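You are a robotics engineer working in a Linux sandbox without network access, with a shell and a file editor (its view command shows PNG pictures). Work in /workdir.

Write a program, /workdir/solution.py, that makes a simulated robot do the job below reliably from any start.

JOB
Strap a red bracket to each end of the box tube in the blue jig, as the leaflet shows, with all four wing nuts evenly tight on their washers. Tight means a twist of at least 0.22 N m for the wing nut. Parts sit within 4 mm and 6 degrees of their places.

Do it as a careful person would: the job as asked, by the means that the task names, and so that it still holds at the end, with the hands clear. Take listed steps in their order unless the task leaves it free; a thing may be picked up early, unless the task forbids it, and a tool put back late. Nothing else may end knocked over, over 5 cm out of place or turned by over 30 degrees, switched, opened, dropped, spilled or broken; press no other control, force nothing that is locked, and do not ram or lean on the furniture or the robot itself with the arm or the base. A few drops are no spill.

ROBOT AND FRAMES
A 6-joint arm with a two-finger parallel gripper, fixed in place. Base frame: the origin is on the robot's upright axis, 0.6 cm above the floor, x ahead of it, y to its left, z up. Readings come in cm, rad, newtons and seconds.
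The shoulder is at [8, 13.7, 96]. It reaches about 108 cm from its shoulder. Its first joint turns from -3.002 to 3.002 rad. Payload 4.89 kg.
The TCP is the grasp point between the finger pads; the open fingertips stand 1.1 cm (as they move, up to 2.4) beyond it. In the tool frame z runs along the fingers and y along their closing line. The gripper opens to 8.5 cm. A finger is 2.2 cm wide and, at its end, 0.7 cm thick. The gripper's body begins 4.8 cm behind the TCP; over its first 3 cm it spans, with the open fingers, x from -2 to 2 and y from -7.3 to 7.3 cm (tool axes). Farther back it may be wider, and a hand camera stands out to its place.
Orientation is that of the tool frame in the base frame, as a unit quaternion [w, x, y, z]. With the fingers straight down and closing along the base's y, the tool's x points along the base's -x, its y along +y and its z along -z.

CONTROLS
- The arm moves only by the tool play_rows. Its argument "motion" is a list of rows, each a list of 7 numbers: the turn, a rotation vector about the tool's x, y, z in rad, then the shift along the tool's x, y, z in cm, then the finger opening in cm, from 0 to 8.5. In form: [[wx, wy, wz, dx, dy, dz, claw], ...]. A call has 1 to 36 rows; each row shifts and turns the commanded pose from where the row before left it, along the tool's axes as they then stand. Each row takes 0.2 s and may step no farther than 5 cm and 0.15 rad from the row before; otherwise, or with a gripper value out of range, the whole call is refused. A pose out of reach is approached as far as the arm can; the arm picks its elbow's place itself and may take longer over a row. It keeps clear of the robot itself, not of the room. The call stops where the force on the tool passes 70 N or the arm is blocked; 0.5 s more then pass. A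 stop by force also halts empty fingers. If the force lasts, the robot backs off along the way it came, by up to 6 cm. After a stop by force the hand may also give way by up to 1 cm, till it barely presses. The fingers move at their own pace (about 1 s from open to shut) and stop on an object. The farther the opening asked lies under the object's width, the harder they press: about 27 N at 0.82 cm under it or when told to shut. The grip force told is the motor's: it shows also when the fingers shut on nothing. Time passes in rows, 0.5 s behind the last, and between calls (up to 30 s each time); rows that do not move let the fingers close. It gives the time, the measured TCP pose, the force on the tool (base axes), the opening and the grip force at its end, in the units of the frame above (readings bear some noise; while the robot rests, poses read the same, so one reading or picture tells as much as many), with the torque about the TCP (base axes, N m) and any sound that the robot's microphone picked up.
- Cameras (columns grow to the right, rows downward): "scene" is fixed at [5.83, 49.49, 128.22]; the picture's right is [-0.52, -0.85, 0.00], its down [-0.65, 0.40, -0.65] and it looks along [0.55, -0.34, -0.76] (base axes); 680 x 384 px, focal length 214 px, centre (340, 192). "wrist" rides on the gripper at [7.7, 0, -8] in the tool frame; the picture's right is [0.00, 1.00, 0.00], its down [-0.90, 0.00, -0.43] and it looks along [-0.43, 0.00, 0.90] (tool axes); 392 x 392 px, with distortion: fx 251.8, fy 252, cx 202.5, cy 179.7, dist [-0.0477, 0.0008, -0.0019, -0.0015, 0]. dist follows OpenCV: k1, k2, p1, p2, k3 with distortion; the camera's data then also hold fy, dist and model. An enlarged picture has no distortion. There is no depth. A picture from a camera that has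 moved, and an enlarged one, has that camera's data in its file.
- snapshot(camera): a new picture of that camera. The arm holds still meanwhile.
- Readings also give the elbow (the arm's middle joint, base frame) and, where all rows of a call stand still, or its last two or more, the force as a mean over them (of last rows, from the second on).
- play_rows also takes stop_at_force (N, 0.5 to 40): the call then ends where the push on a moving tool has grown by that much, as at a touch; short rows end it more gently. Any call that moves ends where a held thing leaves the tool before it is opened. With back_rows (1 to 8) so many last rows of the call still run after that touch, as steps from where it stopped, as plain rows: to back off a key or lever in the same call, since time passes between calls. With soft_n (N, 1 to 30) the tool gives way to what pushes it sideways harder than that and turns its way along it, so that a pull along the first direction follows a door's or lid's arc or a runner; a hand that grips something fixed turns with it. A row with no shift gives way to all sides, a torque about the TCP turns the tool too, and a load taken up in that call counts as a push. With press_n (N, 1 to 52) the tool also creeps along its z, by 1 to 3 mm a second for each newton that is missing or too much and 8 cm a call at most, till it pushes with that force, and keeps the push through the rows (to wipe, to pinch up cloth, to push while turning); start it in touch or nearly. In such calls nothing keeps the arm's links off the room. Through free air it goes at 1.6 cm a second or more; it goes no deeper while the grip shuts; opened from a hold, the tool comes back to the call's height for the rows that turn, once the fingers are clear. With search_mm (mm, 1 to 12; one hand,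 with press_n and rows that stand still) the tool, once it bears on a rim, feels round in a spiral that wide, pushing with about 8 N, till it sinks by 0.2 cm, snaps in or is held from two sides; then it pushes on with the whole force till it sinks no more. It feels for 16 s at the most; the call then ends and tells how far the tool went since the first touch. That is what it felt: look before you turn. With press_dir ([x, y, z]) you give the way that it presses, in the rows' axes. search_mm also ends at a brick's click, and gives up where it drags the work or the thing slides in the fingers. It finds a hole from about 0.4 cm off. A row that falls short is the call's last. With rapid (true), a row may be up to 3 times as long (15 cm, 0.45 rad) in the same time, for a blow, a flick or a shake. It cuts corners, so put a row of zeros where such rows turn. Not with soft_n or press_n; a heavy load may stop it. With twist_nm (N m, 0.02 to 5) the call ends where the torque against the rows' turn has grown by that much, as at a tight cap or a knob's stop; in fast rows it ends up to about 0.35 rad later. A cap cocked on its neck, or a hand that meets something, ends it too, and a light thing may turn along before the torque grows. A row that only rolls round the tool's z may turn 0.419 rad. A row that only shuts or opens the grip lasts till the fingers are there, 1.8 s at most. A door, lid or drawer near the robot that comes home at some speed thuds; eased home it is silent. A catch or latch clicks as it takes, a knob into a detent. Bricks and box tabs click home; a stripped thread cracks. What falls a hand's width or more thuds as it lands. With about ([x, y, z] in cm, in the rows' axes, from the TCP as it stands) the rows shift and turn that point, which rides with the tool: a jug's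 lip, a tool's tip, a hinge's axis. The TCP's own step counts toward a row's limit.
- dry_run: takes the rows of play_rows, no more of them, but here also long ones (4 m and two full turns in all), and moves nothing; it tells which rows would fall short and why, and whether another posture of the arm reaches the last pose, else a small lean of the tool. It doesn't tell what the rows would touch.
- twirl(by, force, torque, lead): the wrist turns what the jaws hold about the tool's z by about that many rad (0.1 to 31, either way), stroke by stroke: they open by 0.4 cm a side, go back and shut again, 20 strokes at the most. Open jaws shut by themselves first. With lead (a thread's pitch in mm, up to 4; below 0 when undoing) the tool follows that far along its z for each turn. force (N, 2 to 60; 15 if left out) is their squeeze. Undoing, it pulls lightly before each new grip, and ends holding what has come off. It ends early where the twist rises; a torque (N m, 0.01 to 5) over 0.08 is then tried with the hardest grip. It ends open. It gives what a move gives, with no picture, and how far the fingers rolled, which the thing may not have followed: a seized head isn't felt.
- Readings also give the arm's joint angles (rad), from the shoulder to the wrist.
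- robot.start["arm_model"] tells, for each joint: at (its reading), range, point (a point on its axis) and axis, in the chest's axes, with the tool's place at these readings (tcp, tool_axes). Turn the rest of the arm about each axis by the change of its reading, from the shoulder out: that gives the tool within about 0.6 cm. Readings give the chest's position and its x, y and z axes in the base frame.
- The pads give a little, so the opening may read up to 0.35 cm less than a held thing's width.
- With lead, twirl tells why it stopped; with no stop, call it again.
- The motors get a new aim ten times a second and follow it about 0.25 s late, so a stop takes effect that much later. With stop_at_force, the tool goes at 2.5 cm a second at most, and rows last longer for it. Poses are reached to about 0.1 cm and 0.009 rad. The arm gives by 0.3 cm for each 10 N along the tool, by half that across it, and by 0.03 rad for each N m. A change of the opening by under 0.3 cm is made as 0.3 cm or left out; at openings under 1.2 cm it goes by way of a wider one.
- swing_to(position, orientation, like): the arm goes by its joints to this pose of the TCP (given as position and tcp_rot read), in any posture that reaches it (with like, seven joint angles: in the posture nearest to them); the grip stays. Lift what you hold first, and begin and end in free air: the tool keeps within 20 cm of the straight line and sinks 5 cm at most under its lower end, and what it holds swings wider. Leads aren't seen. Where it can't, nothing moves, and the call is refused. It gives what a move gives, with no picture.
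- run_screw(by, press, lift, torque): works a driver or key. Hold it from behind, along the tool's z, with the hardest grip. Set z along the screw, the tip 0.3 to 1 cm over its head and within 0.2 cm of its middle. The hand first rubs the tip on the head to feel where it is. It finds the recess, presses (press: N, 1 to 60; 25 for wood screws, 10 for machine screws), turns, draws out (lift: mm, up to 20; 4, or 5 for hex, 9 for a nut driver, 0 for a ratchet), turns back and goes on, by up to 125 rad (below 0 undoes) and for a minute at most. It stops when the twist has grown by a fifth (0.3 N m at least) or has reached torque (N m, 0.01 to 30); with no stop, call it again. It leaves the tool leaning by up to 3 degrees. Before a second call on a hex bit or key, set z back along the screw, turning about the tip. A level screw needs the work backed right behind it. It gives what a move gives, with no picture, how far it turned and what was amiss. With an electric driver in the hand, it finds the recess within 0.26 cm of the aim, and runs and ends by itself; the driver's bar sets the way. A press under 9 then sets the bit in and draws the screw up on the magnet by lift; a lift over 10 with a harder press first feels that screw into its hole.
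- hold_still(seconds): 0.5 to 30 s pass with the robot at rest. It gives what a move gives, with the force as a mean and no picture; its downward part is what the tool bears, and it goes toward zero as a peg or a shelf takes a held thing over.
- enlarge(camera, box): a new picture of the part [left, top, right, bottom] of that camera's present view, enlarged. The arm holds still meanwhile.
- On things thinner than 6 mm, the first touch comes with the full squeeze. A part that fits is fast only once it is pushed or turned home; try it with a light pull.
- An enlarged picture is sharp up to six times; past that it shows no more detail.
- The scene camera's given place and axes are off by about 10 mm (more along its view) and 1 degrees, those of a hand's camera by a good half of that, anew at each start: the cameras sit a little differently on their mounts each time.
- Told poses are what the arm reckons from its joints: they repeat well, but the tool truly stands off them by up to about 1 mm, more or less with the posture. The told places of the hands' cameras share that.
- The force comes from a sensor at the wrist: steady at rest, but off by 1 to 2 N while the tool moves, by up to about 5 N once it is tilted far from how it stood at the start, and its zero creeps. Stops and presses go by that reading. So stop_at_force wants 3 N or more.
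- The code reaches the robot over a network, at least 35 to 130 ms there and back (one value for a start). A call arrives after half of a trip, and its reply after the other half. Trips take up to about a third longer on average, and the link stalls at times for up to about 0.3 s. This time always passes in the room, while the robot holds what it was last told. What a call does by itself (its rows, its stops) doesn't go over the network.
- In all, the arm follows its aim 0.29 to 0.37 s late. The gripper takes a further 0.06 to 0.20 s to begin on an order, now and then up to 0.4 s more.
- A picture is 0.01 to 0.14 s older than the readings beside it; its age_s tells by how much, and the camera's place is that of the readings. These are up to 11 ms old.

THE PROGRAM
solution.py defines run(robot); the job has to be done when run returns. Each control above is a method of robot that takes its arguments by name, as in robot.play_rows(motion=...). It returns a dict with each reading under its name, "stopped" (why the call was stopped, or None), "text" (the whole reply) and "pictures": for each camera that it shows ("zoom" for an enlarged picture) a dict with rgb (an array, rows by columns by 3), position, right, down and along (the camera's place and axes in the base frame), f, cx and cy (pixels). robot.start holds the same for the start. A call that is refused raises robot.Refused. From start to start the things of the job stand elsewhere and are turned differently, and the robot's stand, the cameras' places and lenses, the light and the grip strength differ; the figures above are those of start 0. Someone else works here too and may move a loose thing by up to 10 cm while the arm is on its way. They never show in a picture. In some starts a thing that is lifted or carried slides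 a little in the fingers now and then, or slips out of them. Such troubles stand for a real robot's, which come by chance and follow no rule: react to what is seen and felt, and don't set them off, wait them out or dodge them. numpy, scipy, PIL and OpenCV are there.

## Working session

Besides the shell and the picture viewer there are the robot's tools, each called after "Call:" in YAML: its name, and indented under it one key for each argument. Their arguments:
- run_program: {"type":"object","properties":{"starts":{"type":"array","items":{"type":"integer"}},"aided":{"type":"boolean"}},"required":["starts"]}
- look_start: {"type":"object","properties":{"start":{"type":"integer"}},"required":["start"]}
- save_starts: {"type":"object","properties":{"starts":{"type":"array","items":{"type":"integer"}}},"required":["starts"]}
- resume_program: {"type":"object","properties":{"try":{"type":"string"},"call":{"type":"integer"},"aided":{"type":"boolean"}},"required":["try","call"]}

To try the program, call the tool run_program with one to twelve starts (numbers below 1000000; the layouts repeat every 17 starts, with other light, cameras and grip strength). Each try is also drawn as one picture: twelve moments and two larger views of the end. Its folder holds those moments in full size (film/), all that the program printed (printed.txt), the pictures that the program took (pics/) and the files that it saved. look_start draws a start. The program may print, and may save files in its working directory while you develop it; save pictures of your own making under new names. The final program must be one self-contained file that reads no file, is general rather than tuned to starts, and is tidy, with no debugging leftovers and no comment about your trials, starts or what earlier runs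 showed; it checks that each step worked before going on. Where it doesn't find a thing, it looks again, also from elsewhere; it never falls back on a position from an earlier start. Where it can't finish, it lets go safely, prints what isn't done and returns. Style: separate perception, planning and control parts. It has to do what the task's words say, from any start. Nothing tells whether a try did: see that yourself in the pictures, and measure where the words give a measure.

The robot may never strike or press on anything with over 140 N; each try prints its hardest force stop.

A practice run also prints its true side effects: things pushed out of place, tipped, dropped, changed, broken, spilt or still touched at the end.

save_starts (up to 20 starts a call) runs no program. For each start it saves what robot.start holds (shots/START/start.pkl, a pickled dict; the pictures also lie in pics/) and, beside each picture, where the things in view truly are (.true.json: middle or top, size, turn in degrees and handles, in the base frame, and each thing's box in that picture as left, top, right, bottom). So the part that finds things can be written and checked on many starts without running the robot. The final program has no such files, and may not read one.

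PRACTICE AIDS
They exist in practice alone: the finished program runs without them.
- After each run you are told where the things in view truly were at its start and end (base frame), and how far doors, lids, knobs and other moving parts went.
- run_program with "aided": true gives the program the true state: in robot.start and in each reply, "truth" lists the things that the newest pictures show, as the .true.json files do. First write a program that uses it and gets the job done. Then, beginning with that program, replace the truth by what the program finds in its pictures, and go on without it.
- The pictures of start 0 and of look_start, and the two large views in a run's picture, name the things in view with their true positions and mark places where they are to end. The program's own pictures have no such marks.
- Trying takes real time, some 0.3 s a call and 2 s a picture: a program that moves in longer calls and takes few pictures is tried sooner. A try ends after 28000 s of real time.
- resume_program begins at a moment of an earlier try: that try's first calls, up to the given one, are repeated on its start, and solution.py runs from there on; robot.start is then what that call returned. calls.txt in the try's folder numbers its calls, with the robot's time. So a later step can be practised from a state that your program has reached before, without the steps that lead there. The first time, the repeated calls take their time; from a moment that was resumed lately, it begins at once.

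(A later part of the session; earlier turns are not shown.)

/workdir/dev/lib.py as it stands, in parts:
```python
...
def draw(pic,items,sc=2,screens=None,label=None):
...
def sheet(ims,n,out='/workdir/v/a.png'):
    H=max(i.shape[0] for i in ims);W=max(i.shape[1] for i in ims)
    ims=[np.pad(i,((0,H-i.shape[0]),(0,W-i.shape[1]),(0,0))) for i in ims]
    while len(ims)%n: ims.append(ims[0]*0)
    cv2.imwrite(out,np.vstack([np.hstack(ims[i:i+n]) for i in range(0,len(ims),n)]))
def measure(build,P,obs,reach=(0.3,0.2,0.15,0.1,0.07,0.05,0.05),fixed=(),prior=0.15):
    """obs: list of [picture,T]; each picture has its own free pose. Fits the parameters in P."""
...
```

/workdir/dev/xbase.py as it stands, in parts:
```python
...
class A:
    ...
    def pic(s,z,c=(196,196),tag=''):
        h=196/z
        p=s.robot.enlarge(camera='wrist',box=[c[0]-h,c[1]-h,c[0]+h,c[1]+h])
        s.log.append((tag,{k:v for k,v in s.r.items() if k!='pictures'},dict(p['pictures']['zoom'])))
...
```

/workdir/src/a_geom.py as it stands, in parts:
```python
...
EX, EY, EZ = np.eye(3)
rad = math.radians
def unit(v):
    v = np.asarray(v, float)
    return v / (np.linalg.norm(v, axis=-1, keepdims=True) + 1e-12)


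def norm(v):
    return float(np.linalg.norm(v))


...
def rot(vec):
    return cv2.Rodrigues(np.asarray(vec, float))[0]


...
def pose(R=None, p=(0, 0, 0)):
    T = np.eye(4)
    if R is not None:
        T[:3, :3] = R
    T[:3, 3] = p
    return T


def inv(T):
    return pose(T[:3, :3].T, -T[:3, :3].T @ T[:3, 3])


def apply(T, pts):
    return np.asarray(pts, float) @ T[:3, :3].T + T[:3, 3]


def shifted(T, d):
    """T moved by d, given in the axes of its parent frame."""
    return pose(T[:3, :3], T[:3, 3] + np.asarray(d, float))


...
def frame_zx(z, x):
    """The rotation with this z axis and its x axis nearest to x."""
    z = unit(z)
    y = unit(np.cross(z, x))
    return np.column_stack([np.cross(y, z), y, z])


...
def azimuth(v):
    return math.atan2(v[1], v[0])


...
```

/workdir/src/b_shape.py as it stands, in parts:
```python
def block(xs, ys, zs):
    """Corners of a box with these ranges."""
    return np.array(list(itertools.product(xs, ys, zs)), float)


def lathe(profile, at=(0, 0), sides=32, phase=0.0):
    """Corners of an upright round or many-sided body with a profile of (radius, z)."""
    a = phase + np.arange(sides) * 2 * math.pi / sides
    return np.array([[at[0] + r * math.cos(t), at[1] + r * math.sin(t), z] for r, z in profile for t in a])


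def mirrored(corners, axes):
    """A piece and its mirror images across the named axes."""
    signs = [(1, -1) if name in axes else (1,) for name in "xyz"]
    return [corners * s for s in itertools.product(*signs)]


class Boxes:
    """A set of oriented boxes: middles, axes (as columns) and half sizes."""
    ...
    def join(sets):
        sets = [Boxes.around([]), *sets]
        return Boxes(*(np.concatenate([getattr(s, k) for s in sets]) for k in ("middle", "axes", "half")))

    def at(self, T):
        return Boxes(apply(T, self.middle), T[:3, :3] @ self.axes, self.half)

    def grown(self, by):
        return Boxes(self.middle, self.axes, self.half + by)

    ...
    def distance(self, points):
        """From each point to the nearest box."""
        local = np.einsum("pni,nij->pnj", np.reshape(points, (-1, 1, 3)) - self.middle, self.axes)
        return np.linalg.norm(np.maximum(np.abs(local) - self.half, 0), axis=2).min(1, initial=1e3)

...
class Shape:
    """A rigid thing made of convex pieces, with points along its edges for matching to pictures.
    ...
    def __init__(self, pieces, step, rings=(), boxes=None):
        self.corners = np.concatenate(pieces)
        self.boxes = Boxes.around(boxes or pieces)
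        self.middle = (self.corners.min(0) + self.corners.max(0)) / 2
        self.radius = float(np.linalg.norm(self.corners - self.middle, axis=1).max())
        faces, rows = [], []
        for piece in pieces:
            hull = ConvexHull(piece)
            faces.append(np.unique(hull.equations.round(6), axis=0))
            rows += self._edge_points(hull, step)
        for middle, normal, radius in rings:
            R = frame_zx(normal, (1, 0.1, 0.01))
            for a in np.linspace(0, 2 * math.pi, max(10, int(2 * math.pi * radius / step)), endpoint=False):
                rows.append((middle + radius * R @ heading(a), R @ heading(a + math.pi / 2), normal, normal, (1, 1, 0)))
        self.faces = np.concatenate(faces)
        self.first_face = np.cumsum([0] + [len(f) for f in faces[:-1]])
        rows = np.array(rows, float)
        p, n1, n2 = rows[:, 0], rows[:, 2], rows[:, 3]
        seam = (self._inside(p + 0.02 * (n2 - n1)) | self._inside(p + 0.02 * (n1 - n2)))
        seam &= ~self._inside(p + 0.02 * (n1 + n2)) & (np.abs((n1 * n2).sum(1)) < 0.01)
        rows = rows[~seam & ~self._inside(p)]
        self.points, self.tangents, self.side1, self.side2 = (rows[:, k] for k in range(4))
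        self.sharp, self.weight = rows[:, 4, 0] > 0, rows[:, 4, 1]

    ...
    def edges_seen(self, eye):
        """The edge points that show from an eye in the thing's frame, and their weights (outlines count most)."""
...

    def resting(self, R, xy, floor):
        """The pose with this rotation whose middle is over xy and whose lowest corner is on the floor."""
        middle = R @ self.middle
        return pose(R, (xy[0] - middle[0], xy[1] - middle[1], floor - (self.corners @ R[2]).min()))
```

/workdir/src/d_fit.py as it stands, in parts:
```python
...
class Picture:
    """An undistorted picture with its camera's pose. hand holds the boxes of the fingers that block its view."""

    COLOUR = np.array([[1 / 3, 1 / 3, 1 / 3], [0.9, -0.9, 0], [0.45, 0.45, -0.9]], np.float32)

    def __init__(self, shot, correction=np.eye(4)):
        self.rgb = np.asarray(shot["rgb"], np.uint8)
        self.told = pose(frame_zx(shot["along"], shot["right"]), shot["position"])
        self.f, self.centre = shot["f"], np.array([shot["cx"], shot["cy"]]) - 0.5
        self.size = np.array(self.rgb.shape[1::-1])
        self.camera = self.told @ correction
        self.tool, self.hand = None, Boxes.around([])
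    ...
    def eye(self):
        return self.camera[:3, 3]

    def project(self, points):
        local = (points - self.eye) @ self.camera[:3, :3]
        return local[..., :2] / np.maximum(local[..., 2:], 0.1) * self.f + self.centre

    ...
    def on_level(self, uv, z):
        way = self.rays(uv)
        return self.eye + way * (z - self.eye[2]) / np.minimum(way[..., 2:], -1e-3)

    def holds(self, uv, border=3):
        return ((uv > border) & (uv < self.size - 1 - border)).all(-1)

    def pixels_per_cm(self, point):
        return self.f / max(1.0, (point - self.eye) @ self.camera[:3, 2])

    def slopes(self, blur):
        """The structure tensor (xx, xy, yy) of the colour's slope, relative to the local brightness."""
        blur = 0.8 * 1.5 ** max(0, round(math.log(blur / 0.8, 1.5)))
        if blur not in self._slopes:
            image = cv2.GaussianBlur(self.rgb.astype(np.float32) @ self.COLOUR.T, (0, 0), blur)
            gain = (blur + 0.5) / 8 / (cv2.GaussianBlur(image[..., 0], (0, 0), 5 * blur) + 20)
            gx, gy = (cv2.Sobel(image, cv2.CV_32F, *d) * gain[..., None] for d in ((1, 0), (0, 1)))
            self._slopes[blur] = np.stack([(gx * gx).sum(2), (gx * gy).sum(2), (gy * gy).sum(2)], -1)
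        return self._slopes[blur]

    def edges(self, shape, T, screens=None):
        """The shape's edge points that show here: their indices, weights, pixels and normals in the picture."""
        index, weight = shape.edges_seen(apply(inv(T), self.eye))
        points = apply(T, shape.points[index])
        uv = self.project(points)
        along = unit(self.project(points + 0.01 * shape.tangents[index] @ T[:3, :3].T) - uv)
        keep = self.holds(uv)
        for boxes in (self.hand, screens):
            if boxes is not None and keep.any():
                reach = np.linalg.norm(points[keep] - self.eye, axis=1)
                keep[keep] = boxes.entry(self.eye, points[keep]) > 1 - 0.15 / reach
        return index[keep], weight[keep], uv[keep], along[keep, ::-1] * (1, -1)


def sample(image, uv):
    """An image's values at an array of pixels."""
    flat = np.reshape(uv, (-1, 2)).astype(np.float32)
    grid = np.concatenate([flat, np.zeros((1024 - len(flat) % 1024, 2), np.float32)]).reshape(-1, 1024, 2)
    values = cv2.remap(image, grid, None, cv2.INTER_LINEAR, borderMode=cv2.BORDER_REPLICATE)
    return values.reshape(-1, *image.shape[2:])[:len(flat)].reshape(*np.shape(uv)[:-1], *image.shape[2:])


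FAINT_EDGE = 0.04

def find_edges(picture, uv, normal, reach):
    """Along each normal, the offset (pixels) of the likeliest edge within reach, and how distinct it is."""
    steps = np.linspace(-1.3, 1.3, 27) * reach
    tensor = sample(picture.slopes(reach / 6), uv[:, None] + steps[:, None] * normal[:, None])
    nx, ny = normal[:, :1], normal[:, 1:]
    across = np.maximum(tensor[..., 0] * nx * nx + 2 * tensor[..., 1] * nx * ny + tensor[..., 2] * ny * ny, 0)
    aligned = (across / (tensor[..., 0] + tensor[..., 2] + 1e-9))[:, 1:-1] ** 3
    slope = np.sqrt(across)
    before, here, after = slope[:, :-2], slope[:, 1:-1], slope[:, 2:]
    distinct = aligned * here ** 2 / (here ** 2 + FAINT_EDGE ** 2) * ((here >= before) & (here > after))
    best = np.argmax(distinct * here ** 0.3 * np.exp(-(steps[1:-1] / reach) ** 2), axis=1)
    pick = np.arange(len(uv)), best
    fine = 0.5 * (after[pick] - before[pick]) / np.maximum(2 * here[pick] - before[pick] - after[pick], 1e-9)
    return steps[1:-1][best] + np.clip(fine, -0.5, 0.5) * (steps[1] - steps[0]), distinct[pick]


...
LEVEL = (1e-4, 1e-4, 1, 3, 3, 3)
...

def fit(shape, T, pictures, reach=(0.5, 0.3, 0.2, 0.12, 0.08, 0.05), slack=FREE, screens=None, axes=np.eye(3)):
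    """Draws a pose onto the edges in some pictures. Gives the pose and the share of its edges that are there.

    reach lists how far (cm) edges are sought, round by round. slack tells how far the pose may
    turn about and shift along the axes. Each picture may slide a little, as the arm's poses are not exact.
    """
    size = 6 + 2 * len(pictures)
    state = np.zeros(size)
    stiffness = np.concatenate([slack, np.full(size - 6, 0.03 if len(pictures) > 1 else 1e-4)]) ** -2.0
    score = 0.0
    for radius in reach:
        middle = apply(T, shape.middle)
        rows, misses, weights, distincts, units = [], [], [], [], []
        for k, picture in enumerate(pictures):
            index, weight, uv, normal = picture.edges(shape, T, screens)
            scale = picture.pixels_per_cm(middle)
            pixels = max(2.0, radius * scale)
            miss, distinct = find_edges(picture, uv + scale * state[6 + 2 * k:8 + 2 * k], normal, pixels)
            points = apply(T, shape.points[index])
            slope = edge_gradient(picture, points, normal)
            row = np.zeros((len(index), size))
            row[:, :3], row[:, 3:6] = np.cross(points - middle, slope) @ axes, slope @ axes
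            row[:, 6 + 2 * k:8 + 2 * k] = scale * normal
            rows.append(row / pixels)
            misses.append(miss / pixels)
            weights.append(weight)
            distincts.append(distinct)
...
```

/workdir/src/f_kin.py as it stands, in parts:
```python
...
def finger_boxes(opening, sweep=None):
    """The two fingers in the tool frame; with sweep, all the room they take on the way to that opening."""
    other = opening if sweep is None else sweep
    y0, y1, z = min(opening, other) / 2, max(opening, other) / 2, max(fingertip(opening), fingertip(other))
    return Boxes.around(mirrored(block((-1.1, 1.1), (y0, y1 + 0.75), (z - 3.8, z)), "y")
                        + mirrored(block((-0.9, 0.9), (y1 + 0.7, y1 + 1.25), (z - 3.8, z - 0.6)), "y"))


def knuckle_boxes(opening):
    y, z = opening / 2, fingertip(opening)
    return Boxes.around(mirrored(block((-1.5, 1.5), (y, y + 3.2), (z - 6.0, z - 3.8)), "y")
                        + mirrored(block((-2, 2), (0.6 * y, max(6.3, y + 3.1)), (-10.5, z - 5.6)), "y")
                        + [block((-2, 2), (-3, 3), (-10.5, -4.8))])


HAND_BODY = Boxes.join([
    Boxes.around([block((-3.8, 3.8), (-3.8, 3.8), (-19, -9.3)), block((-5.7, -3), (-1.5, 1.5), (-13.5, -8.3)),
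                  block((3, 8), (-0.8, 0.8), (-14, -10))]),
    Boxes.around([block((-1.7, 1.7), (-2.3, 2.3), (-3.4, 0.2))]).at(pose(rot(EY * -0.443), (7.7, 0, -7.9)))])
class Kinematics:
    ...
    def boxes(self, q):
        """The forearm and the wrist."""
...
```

View /workdir/v/a.png

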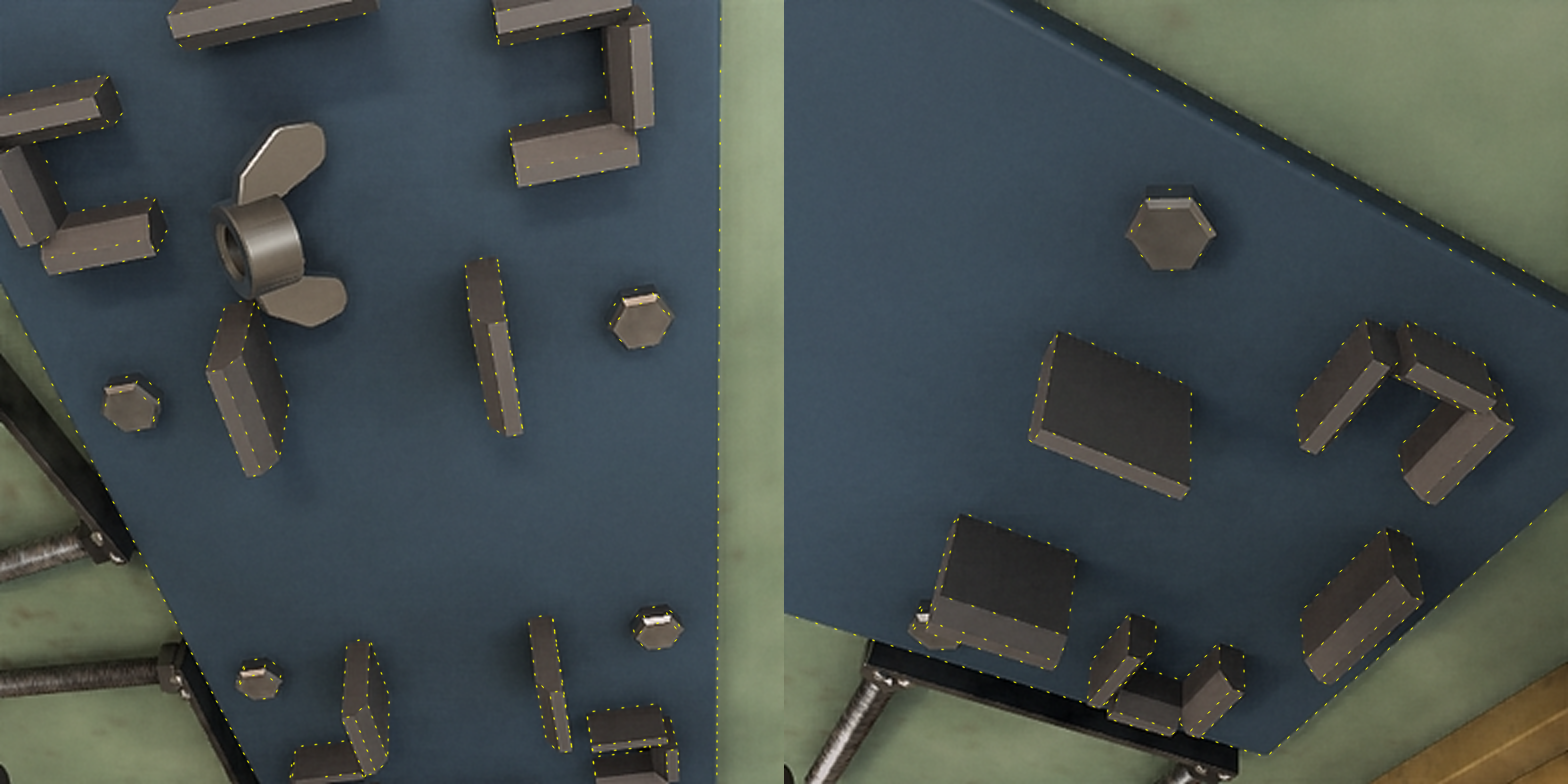

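```bash
cd /workdir; cat > src/e1_detect.py <<'E'
def edge_field(picture, z, cell, known):
    """The picture's edge directions (doubled angles) laid on a grid at height z, less the edges of known things."""
    border = np.array(list(itertools.product((0, 0.5, 1), repeat=2))) * (picture.size - 1)
    middle = picture.on_level(picture.size / 2, z)[:2]
    foot = np.clip(picture.on_level(border, z)[:, :2], middle - 45, middle + 45)
    low = foot.min(0)
    nx, ny = 2 * np.ceil((foot.max(0) - low) / cell).astype(int)
    X, Y = np.meshgrid(low[0] + (np.arange(nx) - 0.5) * cell / 2, low[1] + (np.arange(ny) - 0.5) * cell / 2)
    uv = picture.project(np.stack([X, Y, np.full_like(X, z)], -1))
    pixels = cell * picture.pixels_per_cm(np.append(middle, z))
    tensor = picture.slopes(0.4 * pixels)
    open_view = 1 - picture.covered(picture.hand).astype(np.float32)
    for shape, T in known:
        _, _, spots, normals = picture.edges(shape, T)
        half = 0.6 * shape.step * picture.pixels_per_cm(T[:3, 3]) * normals[:, ::-1] * (1, -1)
        cv2.polylines(open_view, np.stack([spots - half, spots + half], 1).round().astype(np.int32), False, 0.2, 3)
    power = tensor[..., 0] + tensor[..., 2]
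    distinct = sample(open_view * power / (power + FAINT_EDGE ** 2), uv) * picture.holds(uv)
    xx, xy, yy = np.moveaxis(sample(tensor, uv), -1, 0)
    along_y, along_x = np.gradient(uv, axis=(0, 1))
    du, dv = np.moveaxis(along_x + 1j * along_y, -1, 0)
    doubled = xx * du * du + 2 * xy * du * dv + yy * dv * dv
    doubled *= distinct / (xx * abs(du) ** 2 + 2 * xy * (du * dv.conj()).real + yy * abs(dv) ** 2 + 1e-12)
    field = cv2.GaussianBlur(np.stack([doubled.real, doubled.imag], -1).astype(np.float32), (0, 0), 0.8)
    return cv2.resize(field, (nx // 2, ny // 2), interpolation=cv2.INTER_AREA), low


def outline_template(shape, T, eye, z, cell, half):
    """How the shape's edges fall on such a grid around its middle, seen from the eye."""
    index, weight = shape.edges_seen(apply(inv(T), eye))
    points = apply(T, shape.points[index])
    ends = np.stack([points, points + 0.01 * shape.tangents[index] @ T[:3, :3].T]) - eye
    flat = (eye + ends * (z - eye[2]) / ends[..., 2:])[..., :2]
    tx, ty = unit(flat[1] - flat[0]).T
    col, row = np.clip(np.round((flat[0] - apply(T, shape.middle)[:2]) / cell).astype(int) + half, 0, 2 * half).T
    template = np.zeros((2 * half + 1, 2 * half + 1, 2), np.float32)
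    np.add.at(template, (row, col), np.column_stack([ty * ty - tx * tx, -2 * tx * ty]) * weight[:, None])
    return template / max(weight.sum(), 1)


def sweep(picture, shape, rotations, floor, cell, known=(), most=6, near=None):
    """Tries a shape in these rotations all over the floor in a picture; gives the best (score, pose) pairs.

    near = (point, radius) narrows the search.
    """
    z = floor + np.mean([apply(shape.resting(R, (0, 0), 0), shape.middle)[2] for R in rotations])
    field, low = edge_field(picture, z, cell, known)
    half = int(1.25 * shape.radius / cell)
    padded = np.pad(field, ((half, half), (half, half), (0, 0)))
    rows, cols = np.indices(field.shape[:2])
    spots = np.stack([low[0] + cols * cell, low[1] + rows * cell, np.full(rows.shape, z)], -1)
    wanted = picture.holds(picture.project(spots))
    wanted &= cv2.blur(np.linalg.norm(field, axis=2), (half + 1, half + 1)) > 0.5 / half
    if near is not None:
        wanted &= np.linalg.norm(spots[..., :2] - near[0][:2], axis=2) < near[1]
    best, which = np.zeros(wanted.shape, np.float32), np.zeros(wanted.shape, int)
    if not wanted.any():
        return []
    tile = 0.5 * (picture.eye[2] - z) / cell
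    cuts = [np.linspace(a.min(), a.max() + 1, int(np.ptp(a) / tile) + 2).astype(int) for a in np.nonzero(wanted)]
    for (r0, r1), (c0, c1) in itertools.product(itertools.pairwise(cuts[0]), itertools.pairwise(cuts[1])):
        part = np.s_[r0:r1, c0:c1]
        if wanted[part].any():
            middle = spots[part][wanted[part]].mean(0)
            scores = np.array([cv2.matchTemplate(
                padded[r0:r1 + 2 * half, c0:c1 + 2 * half],
                outline_template(shape, shape.resting(R, middle, floor), picture.eye, z, cell, half).astype(np.float32),
                cv2.TM_CCORR) for R in rotations])
            best[part], which[part] = scores.max(0) * wanted[part], scores.argmax(0)
    peaks = np.argwhere((best == ndimage.maximum_filter(best, max(3, half // 3))) & (best > 0.1))
    peaks = sorted(map(tuple, peaks), key=lambda at: -best[at])[:most]
    return [(float(best[at]), shape.resting(rotations[which[at]], spots[at], floor)) for at in peaks]


def spun(rests, count, span=2 * math.pi):
    """Each of these rotations at count headings."""
    return [rot(EZ * span * k / count) @ R for R in rests for k in range(count)]


E
python3 - <<'E'
import re
p='src/d_fit.py';s=open(p).read()
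s=s.replace('''    def slopes(self, blur):''','''    def covered(self, boxes):
        """A mask of the pixels that these boxes cover."""
        mask = np.zeros(self.rgb.shape[:2], np.uint8)
        for middle, axes, half in zip(boxes.middle, boxes.axes, boxes.half):
            corners = middle + block(*zip(-half, half)) @ axes.T
            if ((corners - self.eye) @ self.camera[:3, 2]).max() > 1:
                outline = cv2.convexHull(np.clip(self.project(corners), -2e4, 2e4).astype(np.int32))
                cv2.fillConvexPoly(mask, outline, 1)
        return mask > 0

    def slopes(self, blur):''')
s=s.replace("distincts, units = [], [], [], [], []","distincts = [], [], [], []")
open(p,'w').write(s)
p='src/b_shape.py';s=open(p).read()
s=s.replace("self.corners = np.concatenate(pieces)\n","self.corners, self.step = np.concatenate(pieces), step\n")
open(p,'w').write(s)
E
cat >> dev/lib.py <<'E'
def logpic(e,D=np.eye(4)):
    t,r,p=e; pic=Picture(p,D); w,x,y,z=r['tcp_rot']; pic.tool=pose(Rotation.from_quat([x,y,z,w]).as_matrix(),r['position']); pic.r=r
    pic.hand=Boxes.join([finger_boxes(r['opening']),knuckle_boxes(r['opening'])]).grown(.2).at(pic.tool); return pic
D3=pose(rot([-0.006,-0.007,0.002]),[0.105,-0.352,0.916])
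E
cat > dev/m_parts.py <<'E'
exec(open('/workdir/dev/lib.py').read())
log=pickle.load(open('dev/log3.pkl','rb'))
def nut(R,H,c,t,hole,**w):
    out=[(w[f'x{i}'],w[f'z{i}']) for i in range(7)]
    wing=np.array([[x,y,z] for x,z in out for y in (-t,t)])
    return Shape([lathe([(R,0),(R,H)])]+mirrored(wing,'x'),0.083,[((0,0,0),-EZ,hole),((0,0,H),EZ,hole)])
P=dict(R=.82,H=1.0,c=.05,t=.2,hole=.5)
for i,(x,z) in enumerate([(.75,.18),(1.3,.39),(1.9,1.2),(1.9,1.79),(1.68,2.07),(1.19,2.02),(.72,.97)]): P[f'x{i}']=x;P[f'z{i}']=z
sh=nut(**P); pics=[logpic(e,D3) for e in log]
rests=[rot(EY*a)@rot(EX*math.pi/2) for a in(.33,-.33)]+[rot(EX*rad(123)),np.eye(3)]
t=time.time(); c=sweep(pics[6],sh,spun(rests,30),74.8,.2); print(time.time()-t,[(round(s,2),T[:3,3]) for s,T in c])
best=max([fit(sh,c[0][1]@pose(rot(EZ*a)),pics[6:10]) for a in (0,.66,-.66)],key=lambda x:x[1]); T=best[0]; print(best)
obs=[[p,fit(sh,T,[p],(.1,.05))[0]] for p in pics[6:10]]
P=measure(nut,P,obs,fixed=('R','c','x0','z6'),reach=(.15,.1,.1,.07,.05,.04,.03)); sh=nut(**P)
T,s=fit(sh,T,pics[6:10]); print(s,T,[norm(apply(o,sh.middle)-p.eye)/norm(apply(T,sh.middle)-p.eye) for p,o in obs])
ims=[draw(p,[(sh,T)],1.3) for p,T in obs]
def strap(L,W,t,bx,br,H,hr,hh):
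    return Shape([block((-L,L),(-W,W),(0,t))]+mirrored(lathe([(hr,t),(hr,hh)],(bx,0),6),'x')+mirrored(lathe([(br,hh),(br,H)],(bx,0),24),'x'),.21)
P=dict(L=4.8,W=.6,t=.35,bx=4.15,br=.39,H=7.4,hr=.7,hh=.85); sh=strap(**P)
t=time.time(); c=sweep(pics[5],sh,spun([rot(EX*rad(92))],60),74.8,.3); print(time.time()-t,[(round(s,2),T[:3,3]) for s,T in c])
ps=[pics[i] for i in (5,3,4)]
T,s=fit(sh,c[0][1],ps); obs=[[p,T] for p in ps]
P=measure(strap,P,obs,fixed=('L',)); sh=strap(**P); print(fit(sh,T,ps))
ims+=[draw(p,[(sh,T)],1.3) for p,T in obs[:2]]
sheet(ims,3)
E
python3 dev/m_parts.py
```

```text
0.11287951469421387 [(0.36, array([53.169, 36.855, 76.095])), (0.23, array([51.937, 34.943, 75.618])), (0.22, array([52.101, 37.208, 75.618])), (0.21, array([54.101, 37.117, 75.618])), (0.21, array([52.907, 38.275, 75.618])), (0.21, array([54.53 , 37.9  , 75.618]))]
(array([[ 0.892, -0.319,  0.321, 53.173],
       [ 0.285, -0.155, -0.946, 36.61 ],
       [ 0.352,  0.935, -0.048, 75.591],
       [ 0.   ,  0.   ,  0.   ,  1.   ]]), 0.4954373689344594)
{'R': 0.82, 'H': 0.922, 'c': 0.05, 't': 0.152, 'hole': 0.488, 'x0': 0.75, 'z0': 0.208, 'x1': 1.258, 'z1': 0.381, 'x2': 1.826, 'z2': 1.149, 'x3': 1.755, 'z3': 1.78, 'x4': 1.597, 'z4': 1.957, 'x5': 1.106, 'z5': 1.925, 'x6': 0.714, 'z6': 0.97}
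0.5147998184734812 [[ 0.894 -0.305  0.329 53.21 ]
 [ 0.311 -0.108 -0.944 36.563]
 [ 0.324  0.946 -0.002 75.608]
 [ 0.     0.     0.     1.   ]] [0.9928418046794063, 0.9698708272097057, 0.968137127313759, 0.9742949155953985]
0.5941271781921387 [(0.56, array([54.98 , 59.535, 75.448])), (0.19, array([60.106, 60.257, 75.448]))]
{'L': 4.8, 'W': 0.469, 't': 0.215, 'bx': 4.012, 'br': 0.346, 'H': 7.387, 'hr': 0.523, 'hh': 0.839}
(array([[-0.776, -0.004,  0.631, 55.301],
       [ 0.631, -0.004,  0.776, 59.391],
       [-0.001,  1.   ,  0.005, 75.568],
       [ 0.   ,  0.   ,  0.   ,  1.   ]]), 0.45740472695333206)
```

View /workdir/v/a.png

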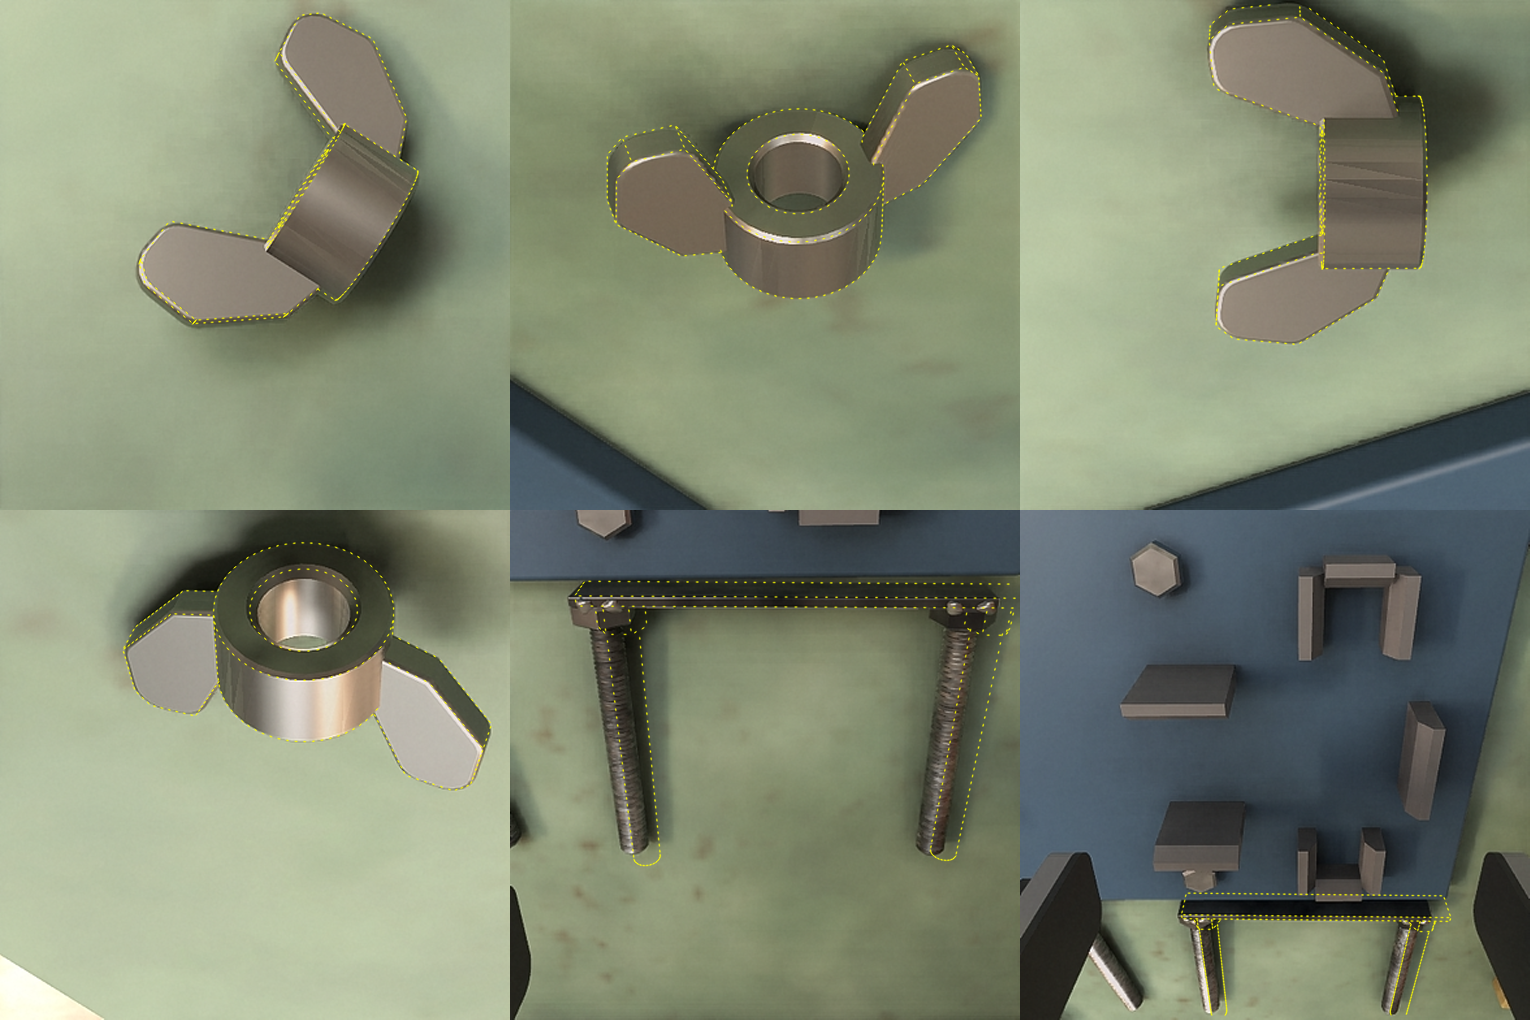

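```bash
cd /workdir; python3 - <<'E'
p='src/d_fit.py';s=open(p).read()
s=s.replace('''[[1 / 3, 1 / 3, 1 / 3], [0.9, -0.9, 0], [0.45, 0.45, -0.9]]''','''[[1 / 3, 1 / 3, 1 / 3], [2, -2, 0], [0.7, 0.7, -1.4]]''')
s=s.replace('''            image = cv2.GaussianBlur(self.rgb.astype(np.float32) @ self.COLOUR.T, (0, 0), blur)
            gain = (blur + 0.5) / 8 / (cv2.GaussianBlur(image[..., 0], (0, 0), 5 * blur) + 20)
            gx, gy = (cv2.Sobel(image, cv2.CV_32F, *d) * gain[..., None] for d in ((1, 0), (0, 1)))
''','''            image = cv2.GaussianBlur(self.rgb.astype(np.float32) @ self.COLOUR.T, (0, 0), blur)
            image[..., 1:] /= image[..., :1] + 25
            gain = np.full_like(image, (blur + 0.5) / 8)
            gain[..., 0] /= cv2.blur(image[..., 0], (int(6 * blur) * 2 + 1,) * 2) + 20
            gx, gy = (cv2.Sobel(image, cv2.CV_32F, *d) * gain for d in ((1, 0), (0, 1)))
''')
s=s.replace('''        """The shape's edge points that show here: their indices, weights, pixels and normals in the picture."""
''','''        """The shape's edge points that show here: indices, weights, pixels and outward normals in the picture."""
''')
s=s.replace('''        keep = self.holds(uv)
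''','''        normal = along[:, ::-1] * (1, -1)
        outward = self.project(points + 0.01 * (shape.side1 + shape.side2)[index] @ T[:3, :3].T) - uv
        normal[(normal * outward).sum(1) < 0] *= -1
        keep = self.holds(uv)
''')
s=s.replace("uv[keep], along[keep, ::-1] * (1, -1)","uv[keep], normal[keep]")
s=s.replace('''def find_edges(picture, uv, normal, reach):
    """Along each normal, the offset (pixels) of the likeliest edge within reach, and how distinct it is."""
''','''def find_edges(picture, uv, normal, reach, outline=False):
    """Along each normal, the offset (pixels) of the likeliest edge within reach, and how distinct it is.

    On an outline the outermost edge is preferred, since shiny things have streaks inside.
    """
''')
s=s.replace('''    best = np.argmax(distinct * here ** 0.3 * np.exp(-(steps[1:-1] / reach) ** 2), axis=1)
''','''    beyond = np.maximum.accumulate(np.pad(distinct, ((0, 0), (0, 1)))[:, :0:-1], axis=1)[:, ::-1]
    merit = distinct * here ** 0.2 * (1 - 0.6 * np.reshape(outline, (-1, 1)) * beyond ** 2)
    best = np.argmax(merit * np.exp(-(steps[1:-1] / reach) ** 2), axis=1)
''')
s=s.replace('''            miss, distinct = find_edges(picture, uv + scale * state[6 + 2 * k:8 + 2 * k], normal, pixels)
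''','''            outline = shape.is_outline(apply(inv(T), picture.eye), index)
            miss, distinct = find_edges(picture, uv + scale * state[6 + 2 * k:8 + 2 * k], normal, pixels, outline)
''')
s=s.replace("[:, 1:-1] ** 3","[:, 1:-1] ** 2").replace("reach=(0.5, 0.3, 0.2, 0.12, 0.08, 0.05)","reach=(0.3, 0.25, 0.2, 0.12, 0.08, 0.06)")
open(p,'w').write(s)
p='src/b_shape.py';s=open(p).read()
s=s.replace('''    def resting(''','''    def is_outline(self, eye, index):
        look = eye - self.points[index]
        return (look * self.side1[index]).sum(1) * (look * self.side2[index]).sum(1) < 0

    def resting(''')
open(p,'w').write(s)
p='dev/m_parts.py';s=open(p).read()
s=s.replace("R=.82","R=.85").replace("bx=4.15","bx=4.0").replace("ims=[draw(p,[(sh,T)],1.3) for p,T in obs]","ims=[]").replace("sheet(ims,3)","""
log=pickle.load(open('runs/006_start13/log.pkl','rb')); pics=[logpic(e) if 'dist' not in e[2] else None for e in log]
def bracket(L,y0,y1,t,H,bx,hr,sx,sz,sr):
    return Shape([block((-L,L),(y0,y1),(-t,0)),block((-L,L),(y1-t,y1),(-H,-t))],.23,[((s*bx,0,0),EZ,hr) for s in(1,-1)]+[((s*sx,y1,sz),EY,sr) for s in (1,-1)])
P=dict(L=7.8,y0=-1.7,y1=2.1,t=.3,H=3.8,bx=4,hr=.55,sx=6.2,sz=-2.2,sr=.55); sh=bracket(**P)
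c=sweep(pics[20],sh,spun([np.eye(3)],90),76.1,.4); print([(round(s,2),T[:3,3]) for s,T in c])
T=pose(rot(EZ*rad(64)),[44.1,52.2,79.9]); obs=[]
for p in pics[20:24]:
    o=max([fit(sh,shifted(T,d),[p],(.8,.6,.4,.3,.2,.1)) for d in np.random.default_rng(0).normal(size=(10,3))*.5],key=lambda x:x[1]); obs.append([p,o[0]]); print(o[1],o[0][:3,3])
P=measure(bracket,P,obs,fixed=('L',),reach=(.4,.3,.3,.2,.1,.1,.05)); sh=bracket(**P)
ims+=[draw(p,[(sh,T)],1.3) for p,T in obs[1::2]]
def washer(R,t,r): return Shape([lathe([(R,0),(R,t)],sides=48)],.15,[((0,0,t),EZ,r)])
P=dict(R=1.2,t=.2,r=.43); sh=washer(**P); obs=[]
for p in (pics[27],pics[29],pics[31]):
    c=sweep(p,sh,[np.eye(3)],76.4,.15); obs.append([p,fit(sh,c[0][1],[p],slack=LEVEL)[0]]); print(c[0][0],obs[-1][1][:3,3])
P=measure(washer,P,obs,fixed=('R',),reach=(.1,.05,.05))
def pads(o,x,t,z,l):
    return Shape(mirrored(block((-x,x),(o,o+t),(z-l,z)),'y'),.2)
log=pickle.load(open('runs/008_start3/log.pkl','rb')); p=logpic(log[10],D3)
ims+=[draw(Picture(log[10][2],D3),[(pads(4.25,1.1,.65,1.07,3.75),p.tool)],1.3)]
p=Picture(pickle.load(open('runs/006_start13/log.pkl','rb'))[2][2]); B=Boxes.join([HAND_BODY,finger_boxes(8.5),knuckle_boxes(8.5)]).at(pics[2].tool)
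ims+=[draw(p,[(Shape([block(*zip(-h,h))],.4),pose(a,m)) for m,a,h in zip(B.middle,B.axes,B.half)],1.3)[:,190:700]]
sheet(ims,3)""")
open(p,'w').write(s)
E
python3 dev/m_parts.py
```

```text
0.11307716369628906 [(0.38, array([53.171, 36.859, 76.095])), (0.38, array([53.104, 36.611, 75.648])), (0.25, array([51.94 , 34.946, 75.648])), (0.23, array([53.709, 37.253, 75.648])), (0.22, array([54.533, 37.903, 75.648])), (0.22, array([52.104, 37.211, 75.648]))]
(array([[ 0.887, -0.339,  0.315, 53.188],
       [ 0.268, -0.18 , -0.947, 36.635],
       [ 0.377,  0.924, -0.069, 75.581],
       [ 0.   ,  0.   ,  0.   ,  1.   ]]), 0.5417879828571015)
{'R': 0.85, 'H': 0.989, 'c': 0.05, 't': 0.153, 'hole': 0.512, 'x0': 0.75, 'z0': 0.215, 'x1': 1.31, 'z1': 0.395, 'x2': 1.919, 'z2': 1.22, 'x3': 1.851, 'z3': 1.874, 'x4': 1.622, 'z4': 2.019, 'x5': 1.144, 'z5': 1.983, 'x6': 0.721, 'z6': 0.97}
0.6779703755217434 [[ 0.891 -0.322  0.319 53.21 ]
 [ 0.297 -0.116 -0.948 36.581]
 [ 0.342  0.94  -0.008 75.559]
 [ 0.     0.     0.     1.   ]] [1.0135857633619376, 1.0173952267799713, 0.9945170738931383, 1.0111699168132244]
0.5927734375 [(0.61, array([55.28 , 59.235, 75.448])), (0.2, array([60.162, 60.256, 75.448])), (0.11, array([57.227, 65.591, 75.448]))]
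{'L': 4.8, 'W': 0.485, 't': 0.244, 'bx': 4.018, 'br': 0.386, 'H': 7.655, 'hr': 0.652, 'hh': 0.774}
(array([[-0.774,  0.021,  0.633, 55.538],
       [ 0.633,  0.025,  0.774, 59.148],
       [ 0.   ,  0.999, -0.032, 75.565],
       [ 0.   ,  0.   ,  0.   ,  1.   ]]), 0.5211890265557563)
[(0.68, array([43.778, 51.621, 79.9  ])), (0.66, array([51.378, 48.421, 79.9  ])), (0.58, array([47.019, 49.796, 79.9  ])), (0.46, array([42.978, 48.821, 79.9  ])), (0.38, array([40.219, 53.796, 79.9  ])), (0.36, array([53.019, 45.396, 79.9  ]))]
0.8695018923231485 [44.191 52.039 79.806]
0.7830329907134272 [44.251 52.137 79.833]
0.7080712573188017 [44.179 52.075 79.688]
0.7617856528936257 [44.264 52.118 79.761]
{'L': 7.8, 'y0': -1.641, 'y1': 2.149, 't': 0.0, 'H': 3.806, 'bx': 4.1, 'hr': 0.474, 'sx': 6.127, 'sz': -2.138, 'sr': 0.479}
0.7927827835083008 [84.405 15.938 75.935]
0.7603052854537964 [84.922 15.803 75.817]
0.7471904754638672 [77.113 18.299 75.944]
{'R': 1.2, 't': 0.092, 'r': 0.435}
```

View /workdir/v/a.png

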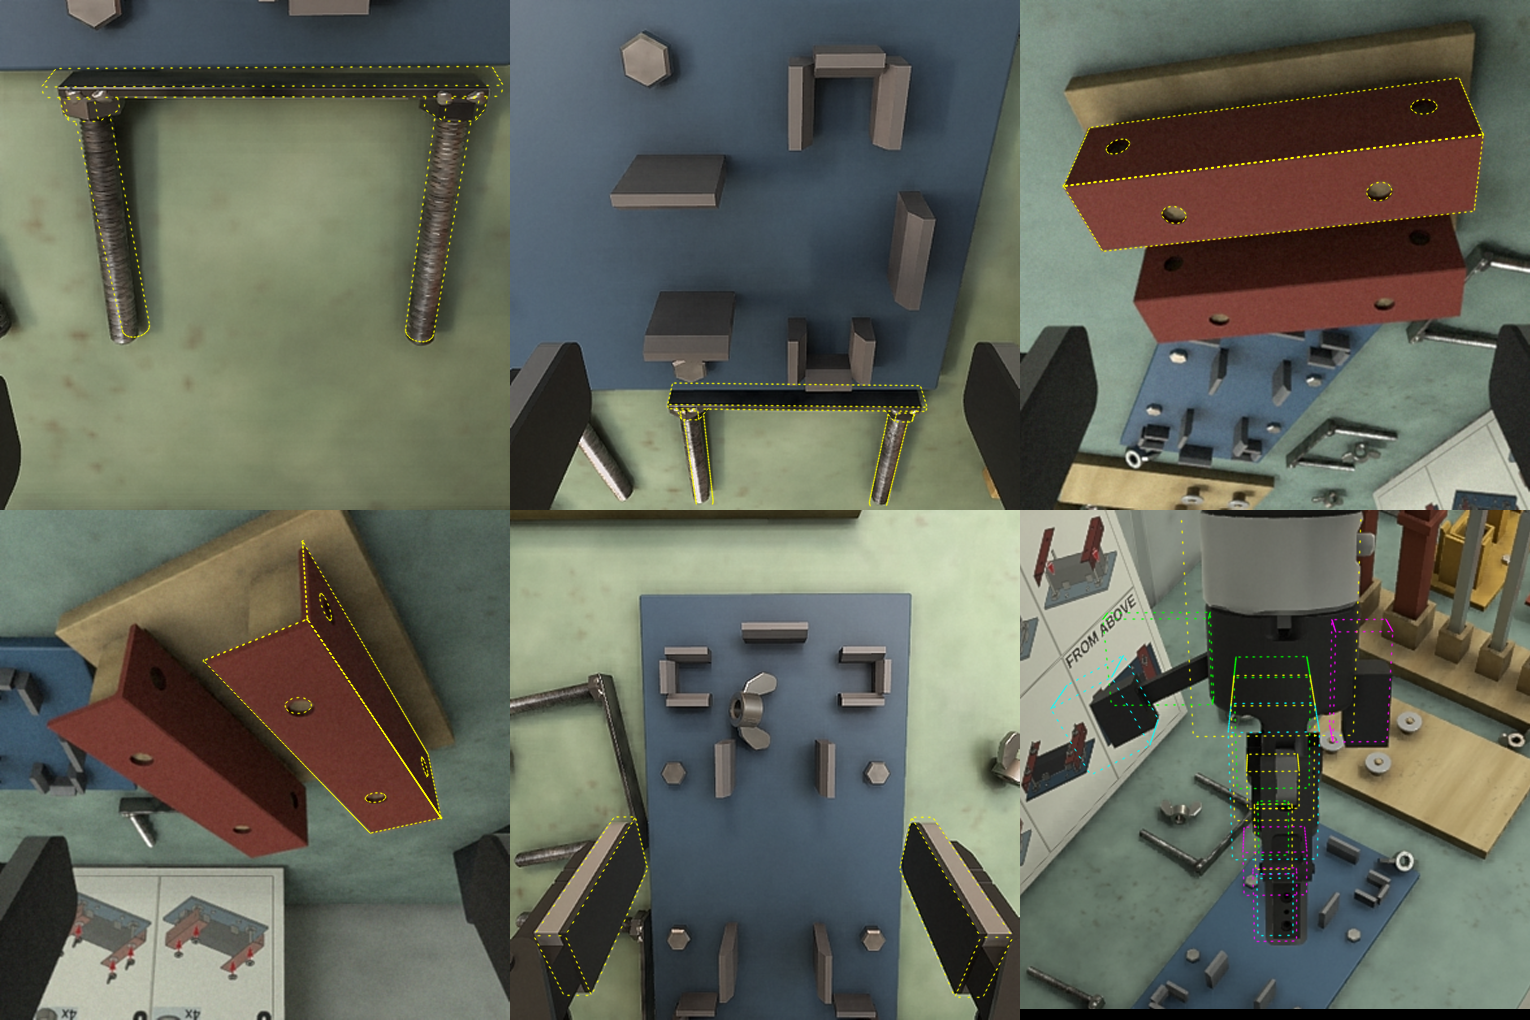

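```bash
cd /workdir; cat > src/c_parts.py <<'E'
# ======================================================================
# The things of the job
# ======================================================================

PLATE = 0.8             # thickness of the jig's plate; the jig's frame lies on its top, y away from the robot
POCKET_X = 9.3          # the straps' places along the jig
BOLT_X = 4.1            # the bolts' places along a strap, and the holes' along a bracket
BAR = 0.3               # thickness of a strap's bar
BOLT_TOP = 7.4
TUBE_HEIGHT = 6.0
SHEET = 0.3             # thickness of a bracket
WASHER = 0.2


def jig_shape():
    def stop(face, back, span, height, order):
        profile = ((face, 0), (back, 0), (back, height), ((face + back) / 2, height), (face, height - 0.4))
        return np.array([[a, b, z] for b in span for a, z in profile])[:, order]

    across, along = [0, 1, 2], [1, 0, 2]
    return Shape([block((-13.48, 13.48), (-6.79, 6.79), (-PLATE, 0)),
                  *mirrored(stop(POCKET_X + 0.77, POCKET_X + 1.37, (3.2, 5.2), 1.135, across), "xy"),
                  *mirrored(stop(POCKET_X - 0.77, POCKET_X - 1.37, (3.2, 5.2), 1.135, across), "xy"),
                  *mirrored(stop(4.87, 5.47, (POCKET_X - 0.77, POCKET_X + 0.77), 1.135, along), "xy"),
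                  *mirrored(stop(2.06, 2.66, (3.8, 6.2), 2.435, along), "xy"),
                  *mirrored(stop(11.06, 11.66, (-1.5, 1.5), 1.635, across), "x"),
                  *mirrored(lathe([(0.63, 0), (0.63, 0.45), (0.55, 0.54)], (4.5, 5.2), 6, math.pi / 2), "xy")], 0.5)


def strap_shape():
    """Its frame is under the middle of the bar, with z along the bolts."""
    return Shape([block((-4.8, 4.8), (-0.6, 0.6), (0, BAR)),
                  *mirrored(lathe([(0.69, BAR), (0.69, 0.83)], (BOLT_X, 0), 6), "x"),
                  *mirrored(lathe([(0.39, 0.83), (0.39, BOLT_TOP)], (BOLT_X, 0), 20), "x")], 0.22)


def tube_shape():
    return Shape([block((-11, 11), (-2, 2), (-TUBE_HEIGHT / 2, TUBE_HEIGHT / 2))], 0.4)


def bracket_shape():
    """Its frame is on top, midway between the bolt holes; the hanging flange is at +y."""
    holes = [(middle, normal, 0.475) for s in (1, -1) for middle, normal in (
        ((s * BOLT_X, 0, 0), EZ), ((s * BOLT_X, 0, -SHEET), -EZ),
        ((s * 6.13, 2.15, -2.15), EY), ((s * 6.13, 2.15 - SHEET, -2.15), -EY))]
    return Shape([block((-7.8, 7.8), (-1.65, 2.15), (-SHEET, 0)),
                  block((-7.8, 7.8), (2.15 - SHEET, 2.15), (-3.8, -SHEET))], 0.22, holes)


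def washer_shape():
    return Shape([lathe([(1.2, -WASHER / 2), (1.2, WASHER / 2)], sides=40)], 0.15,
                 [((0, 0, s * WASHER / 2), s * EZ, 0.435) for s in (1, -1)])


def nut_shape():
    """Its frame is under the hub, with the wings along x."""
    outline = [(0.75, 0.2), (1.3, 0.39), (1.9, 1.21), (1.85, 1.8), (1.62, 2.03), (1.14, 1.97), (0.72, 0.97)]
    wing = np.array([[x, y, z] for x, z in outline for y in (-0.16, 0.16)])
    return Shape([lathe([(0.845, 0), (0.845, 0.98)]), *mirrored(wing, "x")], 0.13,
                 [((0, 0, 0), -EZ, 0.5), ((0, 0, 0.98), EZ, 0.5)])


JIG = jig_shape()


E
cat > src/e2_jig.py <<'E'
def log_colour(rgb):
    return np.log(np.asarray(rgb, np.float32) + 12)


def upright_jig(T):
    """The jig's pose, level and with its y axis pointing away from the robot."""
    x = T[:3, 0] * np.sign(T[:2, 1] @ T[:2, 3])
    return pose(frame_zx(EZ, x), T[:3, 3])


def blue_patches(picture):
    """Poses in which the jig would fill one of the picture's blue patches; its size tells its distance."""
    colour = cv2.GaussianBlur(log_colour(picture.rgb), (0, 0), 1.2)
    blue = np.minimum(colour[..., 2] - colour[..., 0], 2 * (colour[..., 2] - colour[..., 1]))
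    blue = (blue - np.median(blue)) * ~picture.covered(picture.hand)
    poses = []
    for level in (0.12, 0.2, 0.3, 0.42):
        mask = cv2.morphologyEx((blue > level).astype(np.uint8), cv2.MORPH_CLOSE, np.ones((3, 3)))
        for contour in cv2.findContours(mask, cv2.RETR_EXTERNAL, cv2.CHAIN_APPROX_NONE)[0]:
            rays = picture.rays(contour[:, 0])
            if cv2.contourArea(contour) < 150 or rays[:, 2].max() > -0.2:
                continue
            middle, sides, degrees = cv2.minAreaRect((rays[:, :2] / -rays[:, 2:]).astype(np.float32))
            drop = 27.2 / max(sides)
            if 1.5 < max(sides) / min(sides) < 2.6 and 15 < drop < 100:
                turn = rad(degrees) + (sides[1] > sides[0]) * math.pi / 2
                poses.append(pose(rot(EZ * turn), picture.eye + drop * np.append(middle, -1)))
    return poses


def fit_jig(picture, guesses):
    """The best fit of the jig from rough guesses, with its score."""
    rough = [fit(JIG, T, [picture], (1.5, 1.0, 0.7, 0.5, 0.3, 0.2), LEVEL) for T in guesses]
    return max(rough, key=lambda found: found[1], default=(None, 0.0))


def calibrate(sightings):
    """From (picture, jig pose) pairs: how the hand's camera really sits against its told pose, and the jig's pose."""
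    matches = []
    for picture, T in sightings:
        index, _, uv, normal = picture.edges(JIG, T)
        miss, distinct = find_edges(picture, uv, normal, 2.0)
        good = (distinct > 0.4) & (np.abs(miss) < 1)
        matches.append((picture, JIG.points[index][good], (uv + normal * miss[:, None])[good], normal[good]))
    first = upright_jig(sightings[0][1])

    def unpack(x):
        return pose(rot(x[:3]), x[3:6]), first @ pose(rot(x[6:9]), x[9:])

    def misses(x):
        correction, jig = unpack(x)
        rows = [x[6:8] / 3e-4]
        for picture, points, uv, normal in matches:
            local = apply(inv(picture.told @ correction) @ jig, points)
            rows.append(250 * ((local[:, :2] / local[:, 2:] + (picture.centre - uv) / picture.f) * normal).sum(1))
        return np.concatenate(rows)

    result = optimize.least_squares(misses, np.zeros(12), x_scale="jac", loss="soft_l1", f_scale=0.7)
    correction, jig = unpack(result.x)
    return correction, upright_jig(jig), float(np.sqrt(np.mean(result.fun ** 2)))


E
cat > dev/t_scene.py <<'E'
exec(open('/workdir/dev/lib.py').read())
for s in range(37):
    d=pickle.load(open(f'shots/{s}/start.pkl','rb')); p=Picture(d['pictures']['scene'])
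    g=blue_patches(p); T,sc=fit_jig(p,g)
    print(s,len(g),round(sc,2),None if T is None else (T[:3,3].round(0),round(math.degrees(azimuth(upright_jig(T)[:3,0])))),end=' | ' if s%3!=2 else '\n')
E
time python3 dev/t_scene.py
```

```text
0 4 0.54 (array([67., 51., 74.]), -50) | 1 6 0.54 (array([40., 53., 74.]), -31) | 2 4 0.44 (array([63., 47., 75.]), -46)
3 5 0.65 (array([58., 49., 74.]), -39) | 4 3 0.51 (array([65., 56., 75.]), -40) | 5 4 0.59 (array([49., 49., 75.]), -37)
6 3 0.62 (array([54., 38., 75.]), -48) | 7 3 0.63 (array([46., 47., 75.]), -41) | 8 4 0.47 (array([61., 54., 75.]), -50)
9 6 0.62 (array([45., 67., 73.]), -35) | 10 4 0.62 (array([48., 58., 75.]), -31) | 11 6 0.59 (array([ 70., -19.,  74.]), -90)
12 4 0.61 (array([53., 50., 74.]), -47) | 13 9 0.59 (array([63., 34., 74.]), -55) | 14 3 0.49 (array([68., 45., 73.]), -46)
15 7 0.6 (array([51., 47., 76.]), -47) | 16 5 0.62 (array([48., 59., 72.]), -38) | 17 4 0.54 (array([65., 51., 75.]), -51)
18 3 0.5 (array([42., 53., 75.]), -29) | 19 7 0.53 (array([64., 47., 72.]), -46) | 20 6 0.6 (array([58., 48., 77.]), -39)
21 6 0.47 (array([65., 56., 77.]), -41) | 22 6 0.56 (array([50., 51., 73.]), -36) | 23 6 0.6 (array([55., 40., 74.]), -47)
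24 7 0.65 (array([47., 47., 73.]), -43) | 25 3 0.46 (array([59., 55., 74.]), -49) | 26 5 0.64 (array([46., 65., 74.]), -35)
27 3 0.56 (array([50., 59., 75.]), -32) | 28 10 0.63 (array([ 69., -22.,  73.]), -90) | 29 5 0.62 (array([55., 53., 75.]), -46)
30 3 0.57 (array([64., 35., 76.]), -56) | 31 6 0.64 (array([69., 44., 77.]), -47) | 32 3 0.5 (array([50., 46., 74.]), -47)
33 4 0.59 (array([46., 57., 76.]), -38) | 34 4 0.62 (array([66., 52., 73.]), -51) | 35 4 0.62 (array([40., 53., 78.]), -31)
36 4 0.52 (array([61., 49., 73.]), -45) | 
real	0m5.179s
user	0m5.114s
sys	0m0.302s
```

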